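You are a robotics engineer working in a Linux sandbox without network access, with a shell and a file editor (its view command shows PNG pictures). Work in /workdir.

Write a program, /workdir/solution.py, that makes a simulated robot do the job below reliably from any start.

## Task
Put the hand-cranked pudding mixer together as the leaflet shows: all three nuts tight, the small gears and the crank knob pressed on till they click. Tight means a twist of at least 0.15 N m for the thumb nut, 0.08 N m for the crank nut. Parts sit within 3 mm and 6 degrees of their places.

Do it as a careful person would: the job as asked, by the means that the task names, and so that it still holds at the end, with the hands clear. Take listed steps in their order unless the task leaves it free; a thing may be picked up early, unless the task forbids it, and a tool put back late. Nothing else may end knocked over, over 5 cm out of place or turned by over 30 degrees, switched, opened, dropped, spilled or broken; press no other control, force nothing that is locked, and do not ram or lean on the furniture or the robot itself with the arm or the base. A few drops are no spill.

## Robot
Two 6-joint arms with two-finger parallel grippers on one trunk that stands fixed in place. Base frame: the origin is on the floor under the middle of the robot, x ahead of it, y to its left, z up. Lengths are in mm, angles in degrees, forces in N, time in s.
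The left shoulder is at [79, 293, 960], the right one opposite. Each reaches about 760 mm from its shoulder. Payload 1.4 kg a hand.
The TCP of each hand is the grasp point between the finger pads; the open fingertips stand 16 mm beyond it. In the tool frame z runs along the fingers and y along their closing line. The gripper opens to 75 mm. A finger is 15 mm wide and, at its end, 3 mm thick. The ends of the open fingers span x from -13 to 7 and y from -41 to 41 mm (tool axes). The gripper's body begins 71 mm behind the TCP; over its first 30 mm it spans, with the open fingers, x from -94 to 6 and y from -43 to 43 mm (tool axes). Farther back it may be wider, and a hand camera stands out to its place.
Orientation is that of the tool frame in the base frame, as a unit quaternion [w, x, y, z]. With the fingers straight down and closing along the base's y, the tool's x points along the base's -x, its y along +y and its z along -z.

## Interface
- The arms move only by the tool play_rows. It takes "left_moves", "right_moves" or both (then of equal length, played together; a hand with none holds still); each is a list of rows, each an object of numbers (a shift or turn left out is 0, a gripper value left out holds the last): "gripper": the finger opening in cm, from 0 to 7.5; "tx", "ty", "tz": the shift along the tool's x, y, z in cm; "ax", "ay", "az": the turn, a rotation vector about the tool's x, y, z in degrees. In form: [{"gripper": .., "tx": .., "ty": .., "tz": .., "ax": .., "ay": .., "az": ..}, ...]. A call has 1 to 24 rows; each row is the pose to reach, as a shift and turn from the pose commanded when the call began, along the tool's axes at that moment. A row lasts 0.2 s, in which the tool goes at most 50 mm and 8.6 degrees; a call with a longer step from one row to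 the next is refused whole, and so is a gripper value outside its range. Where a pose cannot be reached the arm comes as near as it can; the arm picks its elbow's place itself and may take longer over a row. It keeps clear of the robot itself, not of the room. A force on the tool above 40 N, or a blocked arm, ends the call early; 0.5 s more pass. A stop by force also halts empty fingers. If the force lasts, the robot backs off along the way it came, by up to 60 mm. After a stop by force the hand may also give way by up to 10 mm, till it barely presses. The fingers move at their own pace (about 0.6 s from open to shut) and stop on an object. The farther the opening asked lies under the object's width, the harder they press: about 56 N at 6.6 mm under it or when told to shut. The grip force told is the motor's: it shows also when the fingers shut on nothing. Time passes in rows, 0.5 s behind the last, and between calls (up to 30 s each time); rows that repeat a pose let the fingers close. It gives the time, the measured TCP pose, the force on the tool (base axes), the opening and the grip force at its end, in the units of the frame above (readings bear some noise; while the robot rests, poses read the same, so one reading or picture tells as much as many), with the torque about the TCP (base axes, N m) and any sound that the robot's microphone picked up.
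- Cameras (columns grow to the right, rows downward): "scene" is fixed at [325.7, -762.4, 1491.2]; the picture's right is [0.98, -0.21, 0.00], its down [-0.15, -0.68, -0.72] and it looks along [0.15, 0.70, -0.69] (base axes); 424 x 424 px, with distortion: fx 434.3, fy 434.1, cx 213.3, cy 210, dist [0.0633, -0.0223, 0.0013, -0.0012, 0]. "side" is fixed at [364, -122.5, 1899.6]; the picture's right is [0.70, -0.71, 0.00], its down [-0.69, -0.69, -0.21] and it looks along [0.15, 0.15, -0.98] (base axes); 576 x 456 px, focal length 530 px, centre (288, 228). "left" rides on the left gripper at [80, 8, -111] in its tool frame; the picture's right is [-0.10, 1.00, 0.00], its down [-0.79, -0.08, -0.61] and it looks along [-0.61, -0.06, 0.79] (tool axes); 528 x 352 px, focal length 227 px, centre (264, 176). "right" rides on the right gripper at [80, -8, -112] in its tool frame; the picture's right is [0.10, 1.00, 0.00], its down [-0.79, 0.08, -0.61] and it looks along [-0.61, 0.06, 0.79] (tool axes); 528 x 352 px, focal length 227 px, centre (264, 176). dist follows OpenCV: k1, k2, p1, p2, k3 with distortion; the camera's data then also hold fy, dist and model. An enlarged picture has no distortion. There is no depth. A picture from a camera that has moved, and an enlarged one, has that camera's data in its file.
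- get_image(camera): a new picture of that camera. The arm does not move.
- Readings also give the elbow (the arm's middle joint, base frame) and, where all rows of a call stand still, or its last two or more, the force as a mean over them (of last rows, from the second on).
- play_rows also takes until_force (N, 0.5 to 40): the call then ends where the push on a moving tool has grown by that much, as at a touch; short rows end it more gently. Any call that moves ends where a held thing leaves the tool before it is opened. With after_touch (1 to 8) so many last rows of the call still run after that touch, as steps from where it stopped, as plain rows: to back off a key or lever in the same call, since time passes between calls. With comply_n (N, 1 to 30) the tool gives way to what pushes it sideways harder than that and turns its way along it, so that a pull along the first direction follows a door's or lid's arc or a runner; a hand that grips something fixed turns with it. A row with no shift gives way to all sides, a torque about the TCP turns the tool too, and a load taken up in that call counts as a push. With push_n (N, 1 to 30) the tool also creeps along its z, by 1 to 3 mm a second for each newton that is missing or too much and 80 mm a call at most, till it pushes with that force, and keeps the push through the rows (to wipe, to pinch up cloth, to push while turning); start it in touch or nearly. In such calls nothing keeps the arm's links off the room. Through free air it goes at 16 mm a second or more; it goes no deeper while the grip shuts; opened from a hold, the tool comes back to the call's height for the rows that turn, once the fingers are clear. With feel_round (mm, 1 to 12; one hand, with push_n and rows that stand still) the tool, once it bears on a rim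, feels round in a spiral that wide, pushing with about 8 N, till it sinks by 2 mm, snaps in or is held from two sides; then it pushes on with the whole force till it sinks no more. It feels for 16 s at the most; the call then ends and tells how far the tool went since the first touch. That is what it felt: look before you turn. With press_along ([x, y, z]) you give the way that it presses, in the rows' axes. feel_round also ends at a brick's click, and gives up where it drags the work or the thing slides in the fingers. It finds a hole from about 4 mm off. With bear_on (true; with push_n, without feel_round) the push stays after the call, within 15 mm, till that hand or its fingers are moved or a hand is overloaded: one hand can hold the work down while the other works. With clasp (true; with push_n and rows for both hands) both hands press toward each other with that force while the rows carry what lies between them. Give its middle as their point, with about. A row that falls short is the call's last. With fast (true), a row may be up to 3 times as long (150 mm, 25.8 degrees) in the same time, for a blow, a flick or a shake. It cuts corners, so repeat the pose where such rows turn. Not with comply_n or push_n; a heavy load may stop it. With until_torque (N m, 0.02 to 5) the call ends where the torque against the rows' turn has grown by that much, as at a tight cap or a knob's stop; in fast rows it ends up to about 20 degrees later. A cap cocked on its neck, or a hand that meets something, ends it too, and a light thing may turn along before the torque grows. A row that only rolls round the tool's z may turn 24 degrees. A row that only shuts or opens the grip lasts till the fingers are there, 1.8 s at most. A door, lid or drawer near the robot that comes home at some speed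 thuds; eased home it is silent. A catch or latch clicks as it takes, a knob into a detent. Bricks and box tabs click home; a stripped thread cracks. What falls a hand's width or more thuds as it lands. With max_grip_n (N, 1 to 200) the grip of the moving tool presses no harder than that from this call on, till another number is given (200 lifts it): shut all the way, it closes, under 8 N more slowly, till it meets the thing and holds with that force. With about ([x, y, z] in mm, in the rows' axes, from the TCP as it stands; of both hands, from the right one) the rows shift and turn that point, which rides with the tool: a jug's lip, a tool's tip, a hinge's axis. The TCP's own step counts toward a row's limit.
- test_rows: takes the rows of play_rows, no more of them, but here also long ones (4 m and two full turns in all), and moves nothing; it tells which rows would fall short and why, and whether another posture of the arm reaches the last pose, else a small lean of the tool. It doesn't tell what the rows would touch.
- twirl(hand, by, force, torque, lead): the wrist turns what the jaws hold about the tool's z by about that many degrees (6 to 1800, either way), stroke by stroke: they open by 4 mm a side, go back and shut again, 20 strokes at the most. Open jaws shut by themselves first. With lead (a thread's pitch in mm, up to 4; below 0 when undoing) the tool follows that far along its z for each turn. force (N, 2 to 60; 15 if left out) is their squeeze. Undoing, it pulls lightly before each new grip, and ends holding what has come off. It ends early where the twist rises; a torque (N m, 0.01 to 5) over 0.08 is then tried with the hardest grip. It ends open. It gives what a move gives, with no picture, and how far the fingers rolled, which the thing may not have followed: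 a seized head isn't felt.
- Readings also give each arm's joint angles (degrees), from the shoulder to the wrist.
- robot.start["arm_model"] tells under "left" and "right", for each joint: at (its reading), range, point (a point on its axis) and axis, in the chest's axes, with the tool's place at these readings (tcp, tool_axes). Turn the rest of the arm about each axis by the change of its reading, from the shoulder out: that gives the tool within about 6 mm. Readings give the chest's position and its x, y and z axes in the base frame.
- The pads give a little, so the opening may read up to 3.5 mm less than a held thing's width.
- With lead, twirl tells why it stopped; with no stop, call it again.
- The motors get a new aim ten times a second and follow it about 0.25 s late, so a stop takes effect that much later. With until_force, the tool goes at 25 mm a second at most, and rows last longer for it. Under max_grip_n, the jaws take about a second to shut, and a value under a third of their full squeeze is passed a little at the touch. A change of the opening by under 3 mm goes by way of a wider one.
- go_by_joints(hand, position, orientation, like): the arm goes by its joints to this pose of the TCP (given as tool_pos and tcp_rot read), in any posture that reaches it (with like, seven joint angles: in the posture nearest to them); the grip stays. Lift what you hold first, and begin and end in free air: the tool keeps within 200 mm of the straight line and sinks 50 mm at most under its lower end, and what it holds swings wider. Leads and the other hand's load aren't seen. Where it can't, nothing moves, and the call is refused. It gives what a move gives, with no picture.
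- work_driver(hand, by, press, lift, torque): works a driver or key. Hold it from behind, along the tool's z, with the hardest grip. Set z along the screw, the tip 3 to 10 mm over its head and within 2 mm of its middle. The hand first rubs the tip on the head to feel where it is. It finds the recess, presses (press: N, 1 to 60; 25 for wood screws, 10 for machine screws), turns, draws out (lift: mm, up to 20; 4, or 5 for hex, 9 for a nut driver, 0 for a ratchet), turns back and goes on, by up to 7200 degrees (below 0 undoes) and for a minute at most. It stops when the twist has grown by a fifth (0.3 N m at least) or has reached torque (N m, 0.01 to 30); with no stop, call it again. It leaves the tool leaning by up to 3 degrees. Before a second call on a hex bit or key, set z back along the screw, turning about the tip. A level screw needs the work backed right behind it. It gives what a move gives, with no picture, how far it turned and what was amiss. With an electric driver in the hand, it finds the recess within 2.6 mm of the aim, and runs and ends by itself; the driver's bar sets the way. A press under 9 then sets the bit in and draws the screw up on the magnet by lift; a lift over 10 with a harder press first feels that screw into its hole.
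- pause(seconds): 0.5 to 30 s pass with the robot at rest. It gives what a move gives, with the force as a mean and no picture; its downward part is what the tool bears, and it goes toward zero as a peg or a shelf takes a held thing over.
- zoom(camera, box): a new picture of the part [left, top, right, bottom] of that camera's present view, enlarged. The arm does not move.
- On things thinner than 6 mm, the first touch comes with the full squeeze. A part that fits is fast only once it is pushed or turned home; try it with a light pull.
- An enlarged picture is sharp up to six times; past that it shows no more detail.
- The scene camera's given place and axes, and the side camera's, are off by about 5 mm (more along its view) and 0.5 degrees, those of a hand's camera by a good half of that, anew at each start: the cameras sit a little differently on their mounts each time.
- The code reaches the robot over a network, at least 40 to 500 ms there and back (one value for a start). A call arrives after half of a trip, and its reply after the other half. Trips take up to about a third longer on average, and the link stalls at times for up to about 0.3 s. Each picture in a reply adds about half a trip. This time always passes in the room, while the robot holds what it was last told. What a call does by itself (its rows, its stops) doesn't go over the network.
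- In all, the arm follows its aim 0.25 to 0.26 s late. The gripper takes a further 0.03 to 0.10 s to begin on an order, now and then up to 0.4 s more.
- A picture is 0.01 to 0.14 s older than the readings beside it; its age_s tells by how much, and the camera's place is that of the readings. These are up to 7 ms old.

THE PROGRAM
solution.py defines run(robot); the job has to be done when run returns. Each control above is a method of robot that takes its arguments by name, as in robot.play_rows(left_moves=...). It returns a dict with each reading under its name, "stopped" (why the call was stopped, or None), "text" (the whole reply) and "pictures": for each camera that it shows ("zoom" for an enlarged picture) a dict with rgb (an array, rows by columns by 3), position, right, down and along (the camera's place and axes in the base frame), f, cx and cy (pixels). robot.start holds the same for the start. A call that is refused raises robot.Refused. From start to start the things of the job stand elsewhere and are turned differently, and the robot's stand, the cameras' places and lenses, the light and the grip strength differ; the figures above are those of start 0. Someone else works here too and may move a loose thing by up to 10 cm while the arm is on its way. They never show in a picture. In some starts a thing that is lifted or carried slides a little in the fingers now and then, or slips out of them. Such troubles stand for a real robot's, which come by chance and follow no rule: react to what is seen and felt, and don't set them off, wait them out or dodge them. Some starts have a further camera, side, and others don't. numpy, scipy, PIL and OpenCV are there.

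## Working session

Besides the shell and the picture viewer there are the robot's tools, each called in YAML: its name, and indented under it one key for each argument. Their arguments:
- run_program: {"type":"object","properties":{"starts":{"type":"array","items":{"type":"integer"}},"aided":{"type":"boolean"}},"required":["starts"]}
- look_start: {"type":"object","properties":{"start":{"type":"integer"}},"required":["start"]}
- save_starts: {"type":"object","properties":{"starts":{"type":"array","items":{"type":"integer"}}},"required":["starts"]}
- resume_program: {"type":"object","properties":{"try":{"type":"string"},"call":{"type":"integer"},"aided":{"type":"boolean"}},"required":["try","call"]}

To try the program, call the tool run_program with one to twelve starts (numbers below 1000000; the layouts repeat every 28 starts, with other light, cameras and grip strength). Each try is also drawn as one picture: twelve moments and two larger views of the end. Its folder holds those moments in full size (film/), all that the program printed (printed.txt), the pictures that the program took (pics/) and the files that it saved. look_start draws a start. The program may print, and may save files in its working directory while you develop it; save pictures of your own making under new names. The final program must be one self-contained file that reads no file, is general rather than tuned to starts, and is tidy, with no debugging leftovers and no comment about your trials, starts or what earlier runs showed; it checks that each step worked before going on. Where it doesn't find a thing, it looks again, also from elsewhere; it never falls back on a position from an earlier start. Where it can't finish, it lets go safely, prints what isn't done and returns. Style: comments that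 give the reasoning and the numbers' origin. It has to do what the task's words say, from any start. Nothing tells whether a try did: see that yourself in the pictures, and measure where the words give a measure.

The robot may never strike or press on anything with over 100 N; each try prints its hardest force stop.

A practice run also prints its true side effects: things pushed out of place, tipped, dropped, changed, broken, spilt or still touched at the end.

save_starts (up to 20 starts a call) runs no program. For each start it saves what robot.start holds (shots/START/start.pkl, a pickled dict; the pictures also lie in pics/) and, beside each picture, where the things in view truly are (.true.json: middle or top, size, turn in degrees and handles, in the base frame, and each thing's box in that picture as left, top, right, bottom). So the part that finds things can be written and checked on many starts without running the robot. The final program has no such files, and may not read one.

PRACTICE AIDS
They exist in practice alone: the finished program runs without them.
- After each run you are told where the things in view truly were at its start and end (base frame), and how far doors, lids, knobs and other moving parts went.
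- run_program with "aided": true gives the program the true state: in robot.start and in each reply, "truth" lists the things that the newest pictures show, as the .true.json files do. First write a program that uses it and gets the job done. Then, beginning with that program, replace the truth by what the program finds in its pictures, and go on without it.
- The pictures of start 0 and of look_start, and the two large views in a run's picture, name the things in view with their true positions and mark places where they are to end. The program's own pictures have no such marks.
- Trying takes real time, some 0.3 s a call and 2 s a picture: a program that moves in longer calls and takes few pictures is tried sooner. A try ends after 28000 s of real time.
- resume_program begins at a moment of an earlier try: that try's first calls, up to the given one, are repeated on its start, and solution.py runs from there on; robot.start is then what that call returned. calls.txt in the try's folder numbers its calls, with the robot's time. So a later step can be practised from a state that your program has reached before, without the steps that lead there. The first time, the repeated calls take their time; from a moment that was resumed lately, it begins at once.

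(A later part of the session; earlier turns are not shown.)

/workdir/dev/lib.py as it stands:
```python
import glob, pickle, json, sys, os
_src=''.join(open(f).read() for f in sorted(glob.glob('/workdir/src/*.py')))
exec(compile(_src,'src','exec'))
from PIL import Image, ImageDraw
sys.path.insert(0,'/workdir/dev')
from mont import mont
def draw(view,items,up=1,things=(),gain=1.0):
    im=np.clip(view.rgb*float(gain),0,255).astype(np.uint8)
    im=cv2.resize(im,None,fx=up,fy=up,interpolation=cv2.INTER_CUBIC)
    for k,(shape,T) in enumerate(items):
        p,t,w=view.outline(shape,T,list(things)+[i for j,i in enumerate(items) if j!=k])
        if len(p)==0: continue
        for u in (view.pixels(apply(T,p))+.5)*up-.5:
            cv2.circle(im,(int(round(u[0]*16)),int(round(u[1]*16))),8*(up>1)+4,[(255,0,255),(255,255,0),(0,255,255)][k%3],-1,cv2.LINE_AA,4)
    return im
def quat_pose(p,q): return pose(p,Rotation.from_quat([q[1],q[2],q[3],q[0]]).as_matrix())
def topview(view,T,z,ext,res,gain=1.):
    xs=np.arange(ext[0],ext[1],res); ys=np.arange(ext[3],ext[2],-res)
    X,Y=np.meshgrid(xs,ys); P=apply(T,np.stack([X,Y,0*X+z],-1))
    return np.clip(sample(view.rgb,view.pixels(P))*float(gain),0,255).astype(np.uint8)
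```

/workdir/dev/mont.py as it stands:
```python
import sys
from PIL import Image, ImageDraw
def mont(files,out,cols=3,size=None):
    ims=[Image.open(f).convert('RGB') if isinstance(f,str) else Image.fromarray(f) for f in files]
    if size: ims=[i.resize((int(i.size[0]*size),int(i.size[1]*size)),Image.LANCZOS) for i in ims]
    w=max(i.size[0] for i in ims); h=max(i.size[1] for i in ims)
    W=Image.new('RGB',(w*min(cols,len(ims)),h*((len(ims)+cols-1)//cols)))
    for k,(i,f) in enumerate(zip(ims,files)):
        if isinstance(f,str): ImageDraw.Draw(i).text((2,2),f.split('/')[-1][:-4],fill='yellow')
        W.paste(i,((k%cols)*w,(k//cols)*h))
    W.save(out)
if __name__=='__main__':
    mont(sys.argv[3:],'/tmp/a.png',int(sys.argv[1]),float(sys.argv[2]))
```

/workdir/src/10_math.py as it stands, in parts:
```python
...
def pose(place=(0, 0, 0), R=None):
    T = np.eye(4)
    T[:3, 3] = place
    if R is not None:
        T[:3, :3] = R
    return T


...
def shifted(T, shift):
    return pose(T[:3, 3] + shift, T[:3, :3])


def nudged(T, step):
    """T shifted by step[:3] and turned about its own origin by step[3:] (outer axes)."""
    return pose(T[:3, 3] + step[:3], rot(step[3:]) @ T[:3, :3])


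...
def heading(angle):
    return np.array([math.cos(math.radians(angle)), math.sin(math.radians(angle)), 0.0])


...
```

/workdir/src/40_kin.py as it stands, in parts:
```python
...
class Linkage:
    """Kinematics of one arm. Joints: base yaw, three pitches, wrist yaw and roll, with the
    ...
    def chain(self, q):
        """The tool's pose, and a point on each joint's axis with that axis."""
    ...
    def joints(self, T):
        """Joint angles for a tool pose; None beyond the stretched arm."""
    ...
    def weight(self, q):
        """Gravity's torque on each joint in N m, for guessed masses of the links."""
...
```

```bash
cd /workdir; cat > /tmp/m.py <<'EOF'
exec(open('/workdir/dev/lib.py').read())
np.set_printoptions(precision=2,suppress=True,linewidth=200)
G=pickle.load(open('/tmp/cal2.pkl','rb'))
LK={'left':Linkage([60,300,960]),'right':Linkage([60,-300,960])}
for x in G:
    K=LK[x['h']]; x['qq']=K.joints(x['Tr']); x['tau']=K.weight(x['qq'])
    C=np.linalg.inv(x['info'])*4+np.diag([.15,.15,.15,.04,.04,.04])**2; x['W']=np.linalg.cholesky(np.linalg.inv(C)).T
def run(extra,ne,label,show=False):
    R=[];S=[];cost=0
    for g in G[::22]:
        X=[x for x in G if (x['s'],x['h'])==(g['s'],g['h']) and x['score']>.66]; K=LK[g['h']]
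        def res(p,raw=False):
            B=nudged(g['anchor'],[p[6],p[7],0,0,0,p[8]]); o=[]
            for x in X:
                T=extra(K,x,x['qq']+p[:6],p[12:])
                seen=T@pose(R=rot(p[9:12]))@inv(x['Tr'])@x['T']
                o.append(gap(seen,B) if raw else x['W']@gap(seen,B))
            return np.array(o) if raw else np.r_[np.ravel(o),p[:6]/3,p[6:9]/.35,p[9:12]/.2,p[12:]/1]
        s=least_squares(res,np.zeros(12+ne),loss='soft_l1'); R+=list(res(s.x,True)); S.append(s.x); cost+=s.cost
    print(label,round(cost),1.48*np.median(np.abs(R),0),np.std(R,0),np.mean(np.array(S)[:,12:],0),np.std(np.array(S)[:,12:],0))
    if show: print(np.array(S))
    return np.array(R)
tq=lambda x,p:x['tau']*np.r_[0,p[:4]*.3,0]
R=run(lambda K,x,q,p:shifted(K.chain(q+tq(x,p))[0],p[4:7]*10),7,'tau+base',True)
print(R[:44:2])
run(lambda K,x,q,p:shifted(K.chain(q+tq(x,p))[0],p[4:7]*10+10*p[7]*heading(q[0])+10*p[8]*heading(q[0]+90)),9,'tau+base+radial')
run(lambda K,x,q,p:pose(R=rot([p[7],p[8],0]))@shifted(K.chain(q+tq(x,p))[0],p[4:7]*10),9,'tau+base+basetilt')
run(lambda K,x,q,p:shifted(K.chain(q+tq(x,p)+p[7:13]*(q-[0,30,70,50,90,0])*.02)[0],p[4:7]*10),13,'tau+base+gain')
run(lambda K,x,q,p:shifted(K.chain(q+tq(x,p)+np.r_[0,0,0,0,p[7]*np.sign(x['tau'][4]),0])[0],p[4:7]*10),8,'tau+base+sign5')
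EOF
time python3 /tmp/m.py
```

```text
tau+base 2959 [0.47 0.87 0.47 0.16 0.08 0.14] [0.7  0.96 0.68 0.19 0.1  0.14] [ 0.13 -0.18  1.2  -1.93  0.18  0.08 -0.09] [0.08 0.38 0.46 0.88 0.92 0.26 0.2 ]
[[-0.17 -1.03  1.03  0.49  1.32  1.26 -0.    0.    0.06 -0.32 -0.02 -0.22  0.15 -0.25  1.27 -0.98  0.37 -0.35 -0.13]
 [-0.98 -0.48 -0.16  2.33  2.11 -0.88 -0.01 -0.   -0.04 -0.14 -0.09 -0.24  0.19  0.13  1.02 -2.86  0.78  0.06 -0.2 ]
 [-0.25 -0.42  0.08  0.41 -0.64  3.32 -0.   -0.    0.04 -0.17  0.06  0.09  0.1   0.12  0.49 -0.92  0.33  0.28  0.01]
 [-0.17  0.44 -0.64  0.55 -0.7   1.52  0.   -0.    0.04  0.55 -0.05 -0.6   0.01  0.23  1.16 -1.44 -0.16  0.17 -0.05]
 [-0.28 -0.44  0.24  0.84  0.22 -3.84 -0.   -0.    0.12 -0.16 -0.01  0.29  0.1  -0.43  2.13 -1.55  0.09  0.37 -0.31]
 [-0.04 -0.74 -0.1  -1.8   0.04 -2.2   0.01 -0.    0.03  0.08 -0.27 -0.02  0.23  0.36  0.42 -2.2  -0.66  0.11  0.22]
 [-0.66 -1.01  0.8   0.43  2.43  0.33 -0.    0.    0.04 -0.12 -0.2  -0.08  0.19 -0.31  1.52 -2.93  0.28 -0.34 -0.09]
 [-0.   -0.25  2.44  1.14 -1.78 -2.52 -0.01 -0.01  0.02  0.16 -0.23 -1.12  0.09 -0.97  1.44 -1.87  0.59  0.58  0.11]
 [ 0.37 -0.9   1.21 -3.74 -1.19 -1.25  0.01 -0.    0.06 -0.05 -0.07 -0.2   0.17 -0.42  1.08 -2.69 -1.4   0.2   0.14]
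 [-0.46  1.04 -0.34  4.15  1.15 -0.32 -0.01  0.   -0.04 -0.18 -0.22 -0.44 -0.03 -0.36  1.51 -3.63  1.26 -0.17 -0.2 ]
 [-0.36 -1.24  0.01  4.63  1.86 -5.53 -0.01 -0.    0.08 -0.4  -0.05  0.12  0.19  0.28  0.78 -0.82  1.92  0.05 -0.54]
 [-0.36 -1.14  1.03 -3.08  0.5   1.59  0.01  0.   -0.04 -0.07 -0.05 -0.06  0.22 -0.48  1.56 -1.26 -1.26 -0.05 -0.08]]
[[-0.36 -1.02 -0.04 -0.18  0.04 -0.08]
 [ 0.34  1.07 -0.04  0.08  0.03  0.01]
 [-0.15 -0.88 -0.03 -0.08 -0.   -0.12]
 [-0.24  0.83  0.08 -0.11  0.1   0.07]
 [-0.74 -0.56  0.45 -0.14  0.07 -0.04]
 [ 0.37  0.72 -0.03 -0.32  0.07  0.07]
 [-0.26 -0.11  0.02  0.05  0.04 -0.02]
 [ 0.3   0.19  0.49 -0.31  0.08  0.1 ]
 [ 0.08  0.35  0.06 -0.22 -0.01  0.09]
 [-0.37 -0.31 -0.33 -0.    0.07 -0.19]
 [-0.01 -0.18  0.01 -0.    0.07 -0.16]
 [-0.87 -1.21 -2.43 -0.24  0.14 -0.07]
 [-0.12  0.16  0.79  0.24 -0.03  0.11]
 [ 0.22 -0.36  0.07  0.2   0.14 -0.12]
 [ 0.87  0.09 -0.03  0.13 -0.03 -0.02]
 [ 0.89  0.83  0.73  0.2  -0.01 -0.15]
 [ 0.22 -0.01  0.34  0.1  -0.01 -0.02]
 [-0.27 -0.89 -0.55 -0.02  0.05 -0.1 ]
 [-0.14 -1.23 -0.08  0.11  0.25  0.07]
 [-0.17 -1.76 -0.55 -0.03  0.14 -0.04]
 [-0.66  2.27  0.68  0.28  0.11  0.25]
 [-2.66  1.23 -1.09  0.02  0.1   0.35]]
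tau+base+radial 2811 [0.48 0.73 0.46 0.15 0.08 0.14] [0.66 0.92 0.71 0.18 0.09 0.14] [ 0.11 -0.16  1.24 -2.26  0.36 -0.03 -0.08 -0.11  0.19] [0.06 0.39 0.56 0.84 0.96 0.28 0.22 0.15 0.28]
tau+base+basetilt 2105 [0.53 0.8  0.32 0.07 0.06 0.13] [0.62 0.87 0.39 0.08 0.07 0.12] [ 0.1   0.1   0.81 -2.43  1.34 -0.16 -0.21 -0.12 -0.75] [0.05 0.36 0.46 0.68 1.07 0.42 0.18 0.17 0.25]
tau+base+gain 2821 [0.47 0.82 0.44 0.16 0.09 0.13] [0.69 0.92 0.67 0.18 0.1  0.14] [ 0.12 -0.17  1.   -0.21  0.17  0.05 -0.08 -0.05 -0.06 -0.06 -0.09 -0.3   0.01] [0.3  0.62 0.89 1.25 0.93 0.25 0.22 0.14 0.56 0.16 0.22 0.24 0.06]
tau+base+sign5 2845 [0.47 0.76 0.45 0.16 0.09 0.14] [0.65 0.92 0.69 0.18 0.1  0.14] [ 0.14 -0.22  1.3  -1.24  0.18  0.08 -0.09 -0.05] [0.08 0.37 0.53 1.29 0.93 0.27 0.19 0.07]
real	1m32.792s
user	1m32.868s
sys	0m0.064s
```

```bash
cd /workdir; ls; ls src dev runs; wc -l src/* dev/*.py; cat src/10_math.py src/20_shape.py
```

```text
dev
pics
runs
shots
solution.py
src
start0
dev:
armfit.py
ba.py
base0.py
finger0.py
kin0.py
lib.py
mont.py
shapes0.py

runs:
002_start0
003_start0
004_start0
005_start2
006_start10
006_start15
006_start2
006_start5
006_start8
006_start9
007_start10
007_start2

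src:
10_math.py
20_shape.py
25_hand.py
30_view.py
40_kin.py
   83 src/10_math.py
  122 src/20_shape.py
   29 src/25_hand.py
  185 src/30_view.py
   71 src/40_kin.py
   14 dev/armfit.py
   78 dev/ba.py
   54 dev/base0.py
   12 dev/finger0.py
   20 dev/kin0.py
   20 dev/lib.py
   13 dev/mont.py
   18 dev/shapes0.py
  719 total
import math
import zlib

import cv2
import numpy as np
from scipy.optimize import least_squares
from scipy.spatial import ConvexHull
from scipy.spatial.transform import Rotation

# ======================================================================================
# Poses: 4 x 4 matrices, mm and degrees
# ======================================================================================

UP = np.array([0.0, 0.0, 1.0])


def rot(vector):
    """Rotation matrix of a rotation vector in degrees."""
    return cv2.Rodrigues(np.radians(np.asarray(vector, float)))[0]


def rot_vector(R):
    return np.degrees(Rotation.from_matrix(R[:3, :3]).as_rotvec())


def pose(place=(0, 0, 0), R=None):
    T = np.eye(4)
    T[:3, 3] = place
    if R is not None:
        T[:3, :3] = R
    return T


def upright(place, yaw=0.0):
    return pose(place, rot([0, 0, yaw]))


def inv(T):
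    return pose(-T[:3, :3].T @ T[:3, 3], T[:3, :3].T)


def apply(T, points):
    return np.asarray(points, float) @ T[:3, :3].T + T[:3, 3]


def shifted(T, shift):
    return pose(T[:3, 3] + shift, T[:3, :3])


def nudged(T, step):
    """T shifted by step[:3] and turned about its own origin by step[3:] (outer axes)."""
    return pose(T[:3, 3] + step[:3], rot(step[3:]) @ T[:3, :3])


def gap(A, B):
    """The step for which nudged(B, step) is A."""
    return np.r_[A[:3, 3] - B[:3, 3], rot_vector(A[:3, :3] @ B[:3, :3].T)]


def yaw_of(T):
    return math.degrees(math.atan2(T[1, 0], T[0, 0]))


def lean_of(T):
    return math.degrees(math.acos(np.clip(T[2, 2], -1, 1)))


def wrap(angle, period=360.0):
    return (angle + period / 2) % period - period / 2


def heading(angle):
    return np.array([math.cos(math.radians(angle)), math.sin(math.radians(angle)), 0.0])


def norm(vector):
    return float(np.linalg.norm(vector))


def unit(vectors):
    return vectors / (np.linalg.norm(vectors, axis=-1, keepdims=True) + 1e-12)


# ======================================================================================
# Shapes: the edges that a thing shows, and the convex solids with which it hides edges
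# ======================================================================================

def ring(radius, count=24, at=(0, 0), start=0.0):
    angles = np.radians(start) + np.arange(count) * 2 * math.pi / count
    return np.c_[np.cos(angles), np.sin(angles)] * radius + at


def box(x0, x1, y0, y1):
    return np.array([[x0, y0], [x1, y0], [x1, y1], [x0, y1]], float)


def at_height(outline, z):
    return np.c_[outline, np.full(len(outline), z)]


class Shape:
    """Origin: the middle of the foot; z up. `pitch` is the spacing of the edge samples."""

    SKIN = 0.25     # solids are shrunk by this, so that they don't hide their own edges

    def __init__(self, pitch=1.0):
        self.pitch = pitch
        self.points, self.tangents, self.weights = np.zeros((0, 3)), np.zeros((0, 3)), np.zeros(0)
        self.rods = []          # round bodies: their outline depends on the view
        self.solids = []        # (planes, middle, radius)
        self.corners = np.zeros((0, 3))

    def _add(self, points, tangents, weight):
        self.points = np.r_[self.points, points]
        self.tangents = np.r_[self.tangents, np.broadcast_to(unit(tangents), points.shape)]
        self.weights = np.r_[self.weights, np.full(len(points), weight)]

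    def _steps(self, length, least=1, pitch=None):
        count = max(least, round(length / (pitch or self.pitch)))
        return (np.arange(count)[:, None] + 0.5) / count

    def line(self, a, b, weight=1.0):
        a, b = np.array(a, float), np.array(b, float)
        self._add(a + self._steps(norm(b - a)) * (b - a), b - a, weight)

    def loop(self, outline, z, weight=1.0):
        corners = at_height(outline, z)
        for a, b in zip(corners, np.roll(corners, -1, 0)):
            self.line(a, b, weight)

    def circle(self, radius, z, at=(0, 0), weight=1.0, arc=(0, 360)):
        span = math.radians(arc[1] - arc[0])
        angles = math.radians(arc[0]) + span * self._steps(span * radius, 16)[:, 0]
        c, s = np.cos(angles), np.sin(angles)
        self._add(at_height(np.c_[c, s] * radius + at, z), np.c_[-s, c, 0 * c], weight)

    def solid(self, corners):
        planes = np.unique(ConvexHull(corners).equations.round(5), axis=0)
        planes[:, 3] += self.SKIN
        middle = (corners.min(0) + corners.max(0)) / 2
        self.solids.append((planes, middle, np.linalg.norm(corners - middle, axis=1).max()))
        self.corners = np.r_[self.corners, corners]

    def prism(self, outline, z0, z1, top=1.0, foot=0.5, side=0.5, filled=True):
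        """An outline drawn upward; the numbers weigh its edges (0 leaves them out)."""
        for z, weight in ((z1, top), (z0, foot)):
            if weight:
                self.loop(outline, z, weight)
        for corner in outline if side else ():
            self.line([*corner, z0], [*corner, z1], side)
        if filled:
            self.solid(np.r_[at_height(outline, z0), at_height(outline, z1)])

    def cone(self, r0, z0, r1, z1, at=(0, 0), top=1.0, foot=0.5, side=1.0, filled=True):
        for radius, z, weight in ((r1, z1, top), (r0, z0, foot)):
            if weight:
                self.circle(radius, z, at, weight)
        if side:
            self.rod([*at, z0], r0, [*at, z1], r1, side)
        if filled:
            count = 32 if r0 > 10 else 16
            self.solid(np.r_[at_height(ring(r0, count, at), z0), at_height(ring(r1, count, at), z1)])

    def rod(self, a, ra, b, rb, weight=1.0):
        self.rods.append((np.array(a, float), ra, np.array(b, float), rb, weight))

    def edges(self, eye):
        """Points, tangents and weights of all edges as seen from `eye` (own frame)."""
        points, tangents, weights = [self.points], [self.tangents], [self.weights]
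        for a, ra, b, rb, weight in self.rods:
            length = norm(b - a)
            axis = (b - a) / length
            along = (eye - a) @ axis
            toward = eye - a - along * axis
            cosine = (ra + (rb - ra) * along / length) / (norm(toward) + 1e-9)
            if abs(cosine) > 0.95:      # seen end-on, it has no straight outline
                continue
            toward = unit(toward)
            steps = self._steps(length, 3)
            for sine in np.array([1, -1]) * math.sqrt(1 - cosine ** 2):
                out = cosine * toward + sine * np.cross(axis, toward)
                p, q = a + ra * out, b + rb * out
                points.append(p + steps * (q - p))
                tangents.append(np.tile(unit(q - p), (len(steps), 1)))
                weights.append(np.full(len(steps), weight))
        return np.concatenate(points), np.concatenate(tangents), np.concatenate(weights)

    def hides(self, eye, points, grow=0.0):
        """Which of the points lie behind or in the solids, seen from `eye` (own frame)."""
        hidden = np.zeros(len(points), bool)
        rays = points - eye
        lengths = np.linalg.norm(rays, axis=1)
        for planes, middle, radius in self.solids:
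            nearest = np.clip(rays @ (middle - eye) / lengths ** 2, 0, 1)
            miss = np.linalg.norm(rays * nearest[:, None] - (middle - eye), axis=1)
            near = np.flatnonzero(~hidden & (miss < radius + 2 * grow))
            if len(near):
                rate = rays[near] @ planes[:, :3].T + 1e-9
                cross = (grow - planes[:, 3] - planes[:, :3] @ eye) / rate
                enter = np.where(rate < 0, cross, 0).max(1)
                leave = np.where(rate > 0, cross, 1).min(1)
                hidden[near] = np.maximum(enter, 0) < np.minimum(leave, 1)
        return hidden
```

```bash
cd /workdir; cat src/25_hand.py src/30_view.py src/40_kin.py
```

```text
def finger_shape(opening, edges=True):
    """Both fingers and the gripper's body in the tool frame, as measured in the hand cameras."""
    shape = Shape()
    # (z, thickness) of a finger's outer edge on the camera's side; (z, x) of its far edge.
    outer = ((14.5, 2.97), (8, 4.11), (0, 5.49), (-8, 6.86), (-13, 7.93), (-30, 14.92), (-47, 21.91))
    far = ((14, -3.7), (8, -10.8), (2, -17.7), (-4, -22.7), (-10, -27.7), (-18, -34.2), (-26, -40.5),
           (-34, -47.6))
    for side in (-1, 1):
        def at(x, out, z):
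            return [x, side * (opening / 2 + out), z]

        if edges:
            front = [at(5.8 + 0.0106 * (16 - z), thick, z) for z, thick in outer]
            back = [at(x, 0.045 * (16 - z) - 0.39, z) for z, x in far]
            for chain in (front, back) if opening > 35 else (front,):
                for a, b in zip(chain, chain[1:]):
                    shape.line(a, b)
            shape.line(at(5.3, 0.6, 16), at(5.3, 1.8, 16), 6)
        else:
            cuts = [[at(x, out, z) for x, out in ((6.3, -0.3), (6.3, thick), (end, inner), (end, inner + 3))]
                    for z, thick, end, inner in ((16.3, 2.8, -3, -0.3), (0, 5.6, -20, 0), (-12, 7.7, -30, 0.5),
                                                 (-50, 23.5, -62, 2), (-70, 24, -90, 2))]
            for a, b in zip(cuts, cuts[1:]):
                shape.solid(np.array(a + b))
    if not edges:
        shape.prism(box(-94, 2, -45, 45), -180, -66, top=0, foot=0, side=0)
    return shape


# ======================================================================================
# Pictures, and fitting shapes to their edges
# ======================================================================================

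def sample(image, pixels):
    grid = np.asarray(pixels, np.float32).reshape(len(pixels), -1, 2)
    values = cv2.remap(image, grid, None, cv2.INTER_LINEAR, borderMode=cv2.BORDER_REPLICATE)
    return values.reshape(np.shape(pixels)[:-1] + image.shape[2:])


class View:
    """A picture with the pose T of its camera (x right, y down, z along the view)."""

    def __init__(self, picture, T=None, cover=()):
        self.rgb = np.asarray(picture["rgb"])
        self.size = np.array(self.rgb.shape[1::-1])
        self.f = float(picture["f"])
        self.centre = np.array([picture["cx"], picture["cy"]]) - 0.5     # pixel middles
        self.T = camera_pose(picture) if T is None else T
        self.cover = list(cover)        # (shape, pose in the camera's frame): the own hand
        self._blurred = {}

    @property
    def eye(self):
        return self.T[:3, 3]

    def local(self, points):
        return (points - self.eye) @ self.T[:3, :3]

    def pixels(self, points):
        local = self.local(np.asarray(points, float))
        return self.f * local[..., :2] / np.maximum(local[..., 2:], 1.0) + self.centre

    def rays(self, pixels):
        flat = (np.asarray(pixels, float) - self.centre) / self.f
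        return np.concatenate([flat, np.ones_like(flat[..., :1])], -1) @ self.T[:3, :3].T

    def on_plane(self, pixels, z):
        rays = self.rays(pixels)
        return self.eye + rays * (z - self.eye[2]) / np.minimum(rays[..., 2:], -1e-3)

    def scale(self, point):
        """Pixels to the mm at that point."""
        return self.f / max(self.local(np.asarray(point, float))[2], 40.0)

    def shows(self, points, things=(), margin=3):
        """Which points are in the picture and not behind the hand or the (shape, pose) things."""
        pixels = self.pixels(points)
        shown = ((pixels > margin) & (pixels < self.size - 1 - margin)).all(1)
        shown &= self.local(points)[:, 2] > 20
        blockers = [(shape, self.T @ T, 1.2) for shape, T in self.cover]
        for shape, T, grow in blockers + [(shape, T, 0.0) for shape, T in things]:
            back = inv(T)
            shown[shown] = ~shape.hides(apply(back, self.eye), apply(back, points[shown]), grow)
        return shown

    def blurred(self, sigma):
        if sigma not in self._blurred:
            self._blurred[sigma] = cv2.GaussianBlur(self.rgb.astype(np.float32), (0, 0), sigma)
        return self._blurred[sigma]

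    def grain(self, sigma):
        """Edge strength times (cos, sin) of twice the edge's angle, spread by `sigma` pixels.

        Clutter averages out to nothing in such a map, while an outline adds up."""
        if ("grain", sigma) not in self._blurred:
            image = self.blurred(0.8)
            gx, gy = (cv2.Sobel(image, cv2.CV_32F, *d, scale=0.25) for d in ((1, 0), (0, 1)))
            level = (image.mean(2) + 25) ** 2
            parts = np.dstack([(gx * gx - gy * gy).sum(2), 2 * (gx * gy).sum(2)]) / level[..., None]
            parts /= np.linalg.norm(parts, axis=2, keepdims=True) + 0.15 ** 2
            self._blurred["grain", sigma] = cv2.GaussianBlur(parts, (0, 0), sigma) * math.hypot(1, sigma / 1.4)
        return self._blurred["grain", sigma]

    def agreement(self, shape, T, poses, blur, things=(), most=160):
        """How well the edges seen at pose T agree with the picture at each of the nearby poses."""
        points, tangents, weights = self.outline(shape, T, things)
        if len(points) < 8:
            return np.zeros(len(poses))
        some = np.linspace(0, len(points) - 1, min(most, len(points))).astype(int)
        turns = poses[:, :3, :3].transpose(0, 2, 1)
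        pixels, normals = self.across(points[some] @ turns + poses[:, None, :3, 3], tangents[some] @ turns)
        grain = sample(self.grain(max(1, round(blur * self.scale(T[:3, 3])))), pixels)
        nx, ny = normals[..., 0], normals[..., 1]
        match = np.minimum(grain[..., 0] * (nx * nx - ny * ny) + grain[..., 1] * 2 * nx * ny, 1.0)
        match *= ((pixels > 0) & (pixels < self.size - 1)).all(2)
        return match @ weights[some] / weights[some].sum()

    def outline(self, shape, T, things=()):
        """The shape's visible edge samples (own frame): points, tangents, weights."""
        points, tangents, weights = shape.edges(apply(inv(T), self.eye))
        shown = self.shows(apply(T, points), [(shape, T), *things])
        return points[shown], tangents[shown], weights[shown]

    def across(self, points, tangents):
        """Pixels of edge points, and unit vectors across the edge there."""
        pixels = self.pixels(points)
        along = unit(self.pixels(points + 0.1 * tangents) - pixels)
        return pixels, np.stack([-along[..., 1], along[..., 0]], -1)

    def steps_near(self, pixels, normals, reach, keep=4):
        """The strongest colour steps within `reach` pixels across each edge sample.

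        Returns their offsets in pixels and their strengths (0 to 1). Strength is contrast
        relative to the brightness there, so that shade and sunlight count alike."""
        stride = max(1, round(reach / 14))
        offsets = np.arange(-math.ceil(reach / stride) - 2, math.ceil(reach / stride) + 3) * stride
        line = pixels[:, None] + offsets[:, None] * normals[:, None]
        along = np.stack([normals[:, 1], -normals[:, 0]], 1)[:, None] * 1.5 * stride
        image = self.blurred(0.7 * stride)
        before, middle, after = (sample(image, line + k * along) for k in (-1, 0, 1))
        profile = (before + middle + after) / 3
        slope = np.linalg.norm(profile[:, 2:] - profile[:, :-2], axis=2)
        askew = np.linalg.norm(after - before, axis=2)[:, 1:-1] / 1.5
        contrast = np.maximum(slope - askew, 0) / (profile[:, 1:-1].mean(2) + 25)
        left, peak, right = slope[:, :-2], slope[:, 1:-1], slope[:, 2:]
        strength = contrast[:, 1:-1] ** 2 / (contrast[:, 1:-1] ** 2 + 0.12 ** 2)
        strength *= (peak >= left) & (peak > right)
        place = offsets[2:-2] + stride * (right - left) / (2 * np.maximum(2 * peak - left - right, 1e-3))
        best = np.argsort(-strength, 1)[:, :keep]
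        return np.take_along_axis(place, best, 1), np.take_along_axis(strength, best, 1)


def camera_pose(picture):
    axes = np.c_[picture["right"], picture["down"], picture["along"]]
    return pose(picture["position"], Rotation.from_matrix(axes).as_matrix())


class Fit:
    """A fitted pose T, the share `score` of its visible edges that the pictures bear out,
    their length `seen` in mm, and the information matrix `info` (mm, degrees) of T."""

    def __init__(self, T, score=0.0, seen=0.0, info=None):
        self.T, self.score, self.seen = T, score, seen
        self.info = np.zeros((6, 6)) if info is None else info


def edge_terms(view, shape, T, things, reach):
    """For the visible samples: how each moves across its edge per step of T (pixels), the
    picture's steps near it, their strengths, the sample's weight, and pixels to the mm."""
    points, tangents, weights = view.outline(shape, T, things)
    if len(points) < 4:
        return None
    points = apply(T, points)
    pixels, normals = view.across(points, tangents @ T[:3, :3].T)
    local = view.local(points)
    scale = view.f / local[:, 2]
    sway = np.c_[normals, -(normals * local[:, :2]).sum(1) / local[:, 2]] * scale[:, None]
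    sway = sway @ view.T[:3, :3].T
    rows = np.c_[sway, np.radians(np.cross(points - T[:3, 3], sway))]
    offsets, strengths = view.steps_near(pixels, normals, max(3.0, reach * np.median(scale)))
    return rows, offsets, strengths, weights, scale


def fit(views, shape, T, spread, things=(), reach=2.0, anchor=None):
    """Draw the shape from pose T onto the edges in the views.

    `spread` holds six standard deviations (or their covariance) round `anchor` (T if left
    out); `reach` is how far in mm the edges may lie from where T puts them."""
    spread = np.asarray(spread, float)
    prior = np.linalg.inv(spread) if spread.ndim == 2 else np.diag(spread ** -2.0)
    anchor = T if anchor is None else anchor
    reaches = [reach]
    while reaches[-1] > 0.7:
        reaches.append(reaches[-1] / 2.2)
    for reach in reaches + reaches[-1:]:
        terms = [t for t in (edge_terms(v, shape, T, things, reach) for v in views) if t]
        if not terms:
            return Fit(T)
        rows, offsets, strengths, weights, scale = map(np.concatenate, zip(*terms))
        step, pull = np.zeros(6), gap(anchor, T)
        for width in (0.6, 0.5, 0.4, 0.3, 0.3, 0.3):
            # Each sample is shared among its steps by their nearness; 0.15 stands for "none".
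            sigma = np.maximum(width * reach * scale, 0.7)
            miss = offsets - (rows @ step)[:, None]
            like = strengths * np.exp(-0.5 * (miss / sigma[:, None]) ** 2)
            share = like / (like.sum(1, keepdims=True) + 0.15) * (weights / sigma ** 2)[:, None]
            info = rows.T @ (rows * share.sum(1)[:, None])
            step = np.linalg.solve(info + prior, rows.T @ (share * offsets).sum(1) + prior @ pull)
        T = nudged(T, step)
    miss = (offsets - (rows @ step)[:, None]) / np.maximum(0.3 * scale, 0.9)[:, None]
    borne = (strengths * np.exp(-0.5 * miss ** 2)).max(1)
    return Fit(T, float(borne @ weights / weights.sum()), weights.sum() * shape.pitch, info)


# ======================================================================================
# The arm's geometry
# ======================================================================================

DOWN = np.diag([-1.0, 1.0, -1.0])


def facing(yaw, tilt=0.0):
    """Tool axes: fingers down, camera behind them as seen along `yaw`, tipped forward by `tilt`."""
    return rot([0, 0, yaw]) @ rot([0, -tilt, 0]) @ DOWN


class Linkage:
    """Kinematics of one arm. Joints: base yaw, three pitches, wrist yaw and roll, with the
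    signs of the right arm; the lengths are those of robot.start["arm_model"]."""

    UPPER, FORE, BEND = 264.0, math.hypot(245, 60), math.degrees(math.atan2(60, 245))
    HUB, WRIST, HAND, ASIDE = 20.0, 74.0, 166.3, 44.0
    LOW, HIGH = np.array([-148, -88, 2, -88, 2, -118.0]), np.array([148, 118, 175, 88, 178, 118.0])

    def __init__(self, base):
        self.base = np.array(base, float)

    def chain(self, q):
        """The tool's pose, and a point on each joint's axis with that axis."""
        out, side = heading(q[0]), heading(q[0] + 90)

        def pitched(angle):
            return math.sin(math.radians(angle)) * out + math.cos(math.radians(angle)) * UP

        shoulder = self.base + self.HUB * out
        elbow = shoulder + self.UPPER * pitched(q[1])
        wrist = elbow + self.FORE * pitched(q[1] + q[2] - self.BEND)
        neck, across = pitched(q[1:4].sum()), pitched(q[1:4].sum() + 90)
        z = math.sin(math.radians(q[4])) * neck - math.cos(math.radians(q[4])) * side
        x = math.cos(math.radians(q[5])) * across + math.sin(math.radians(q[5])) * np.cross(z, across)
        knuckle = wrist + self.WRIST * neck
        T = pose(knuckle + self.HAND * z + self.ASIDE * x, np.c_[x, np.cross(z, x), z])
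        return T, np.array([self.base, shoulder, elbow, wrist, knuckle, knuckle]), \
            np.array([UP, side, side, side, across, z])

    def joints(self, T):
        """Joint angles for a tool pose; None beyond the stretched arm."""
        x, z = T[:3, 0], T[:3, 2]
        knuckle = T[:3, 3] - self.HAND * z - self.ASIDE * x - self.base
        yaw = math.degrees(math.atan2(knuckle[1], knuckle[0]))
        out, side = heading(yaw), heading(yaw + 90)
        neck = unit(z - (z @ side) * side)
        pitch = math.degrees(math.atan2(neck @ out, neck[2])) % 360
        across = np.cross(side, neck)
        wrist = knuckle - self.WRIST * neck - self.HUB * out
        cosine = (wrist @ wrist - self.UPPER ** 2 - self.FORE ** 2) / (2 * self.UPPER * self.FORE)
        if abs(cosine) > 1:
            return None
        bend = math.acos(cosine)
        shoulder = math.degrees(math.atan2(wrist @ out, wrist[2])
                                - math.atan2(self.FORE * math.sin(bend), self.UPPER + self.FORE * cosine))
        elbow = math.degrees(bend) + self.BEND
        return np.array([yaw, shoulder, elbow, pitch - shoulder - elbow,
                         math.degrees(math.acos(np.clip(-z @ side, -1, 1))),
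                         math.degrees(math.atan2(x @ np.cross(z, across), x @ across))])

    def weight(self, q):
        """Gravity's torque on each joint in N m, for guessed masses of the links."""
        T, points, axes = self.chain(q)
        masses = ((1.4, points[1:3].mean(0)), (1.0, points[2:4].mean(0)), (0.45, points[4]),
                  (0.4, points[5] + 35 * axes[5]), (0.7, apply(T, [-44, 0, -95])))
        return np.array([sum(-0.00981 * mass * np.cross(place - points[j], UP) @ axes[j]
                             for mass, place in masses[max(j - 1, 0):]) for j in range(6)])
```

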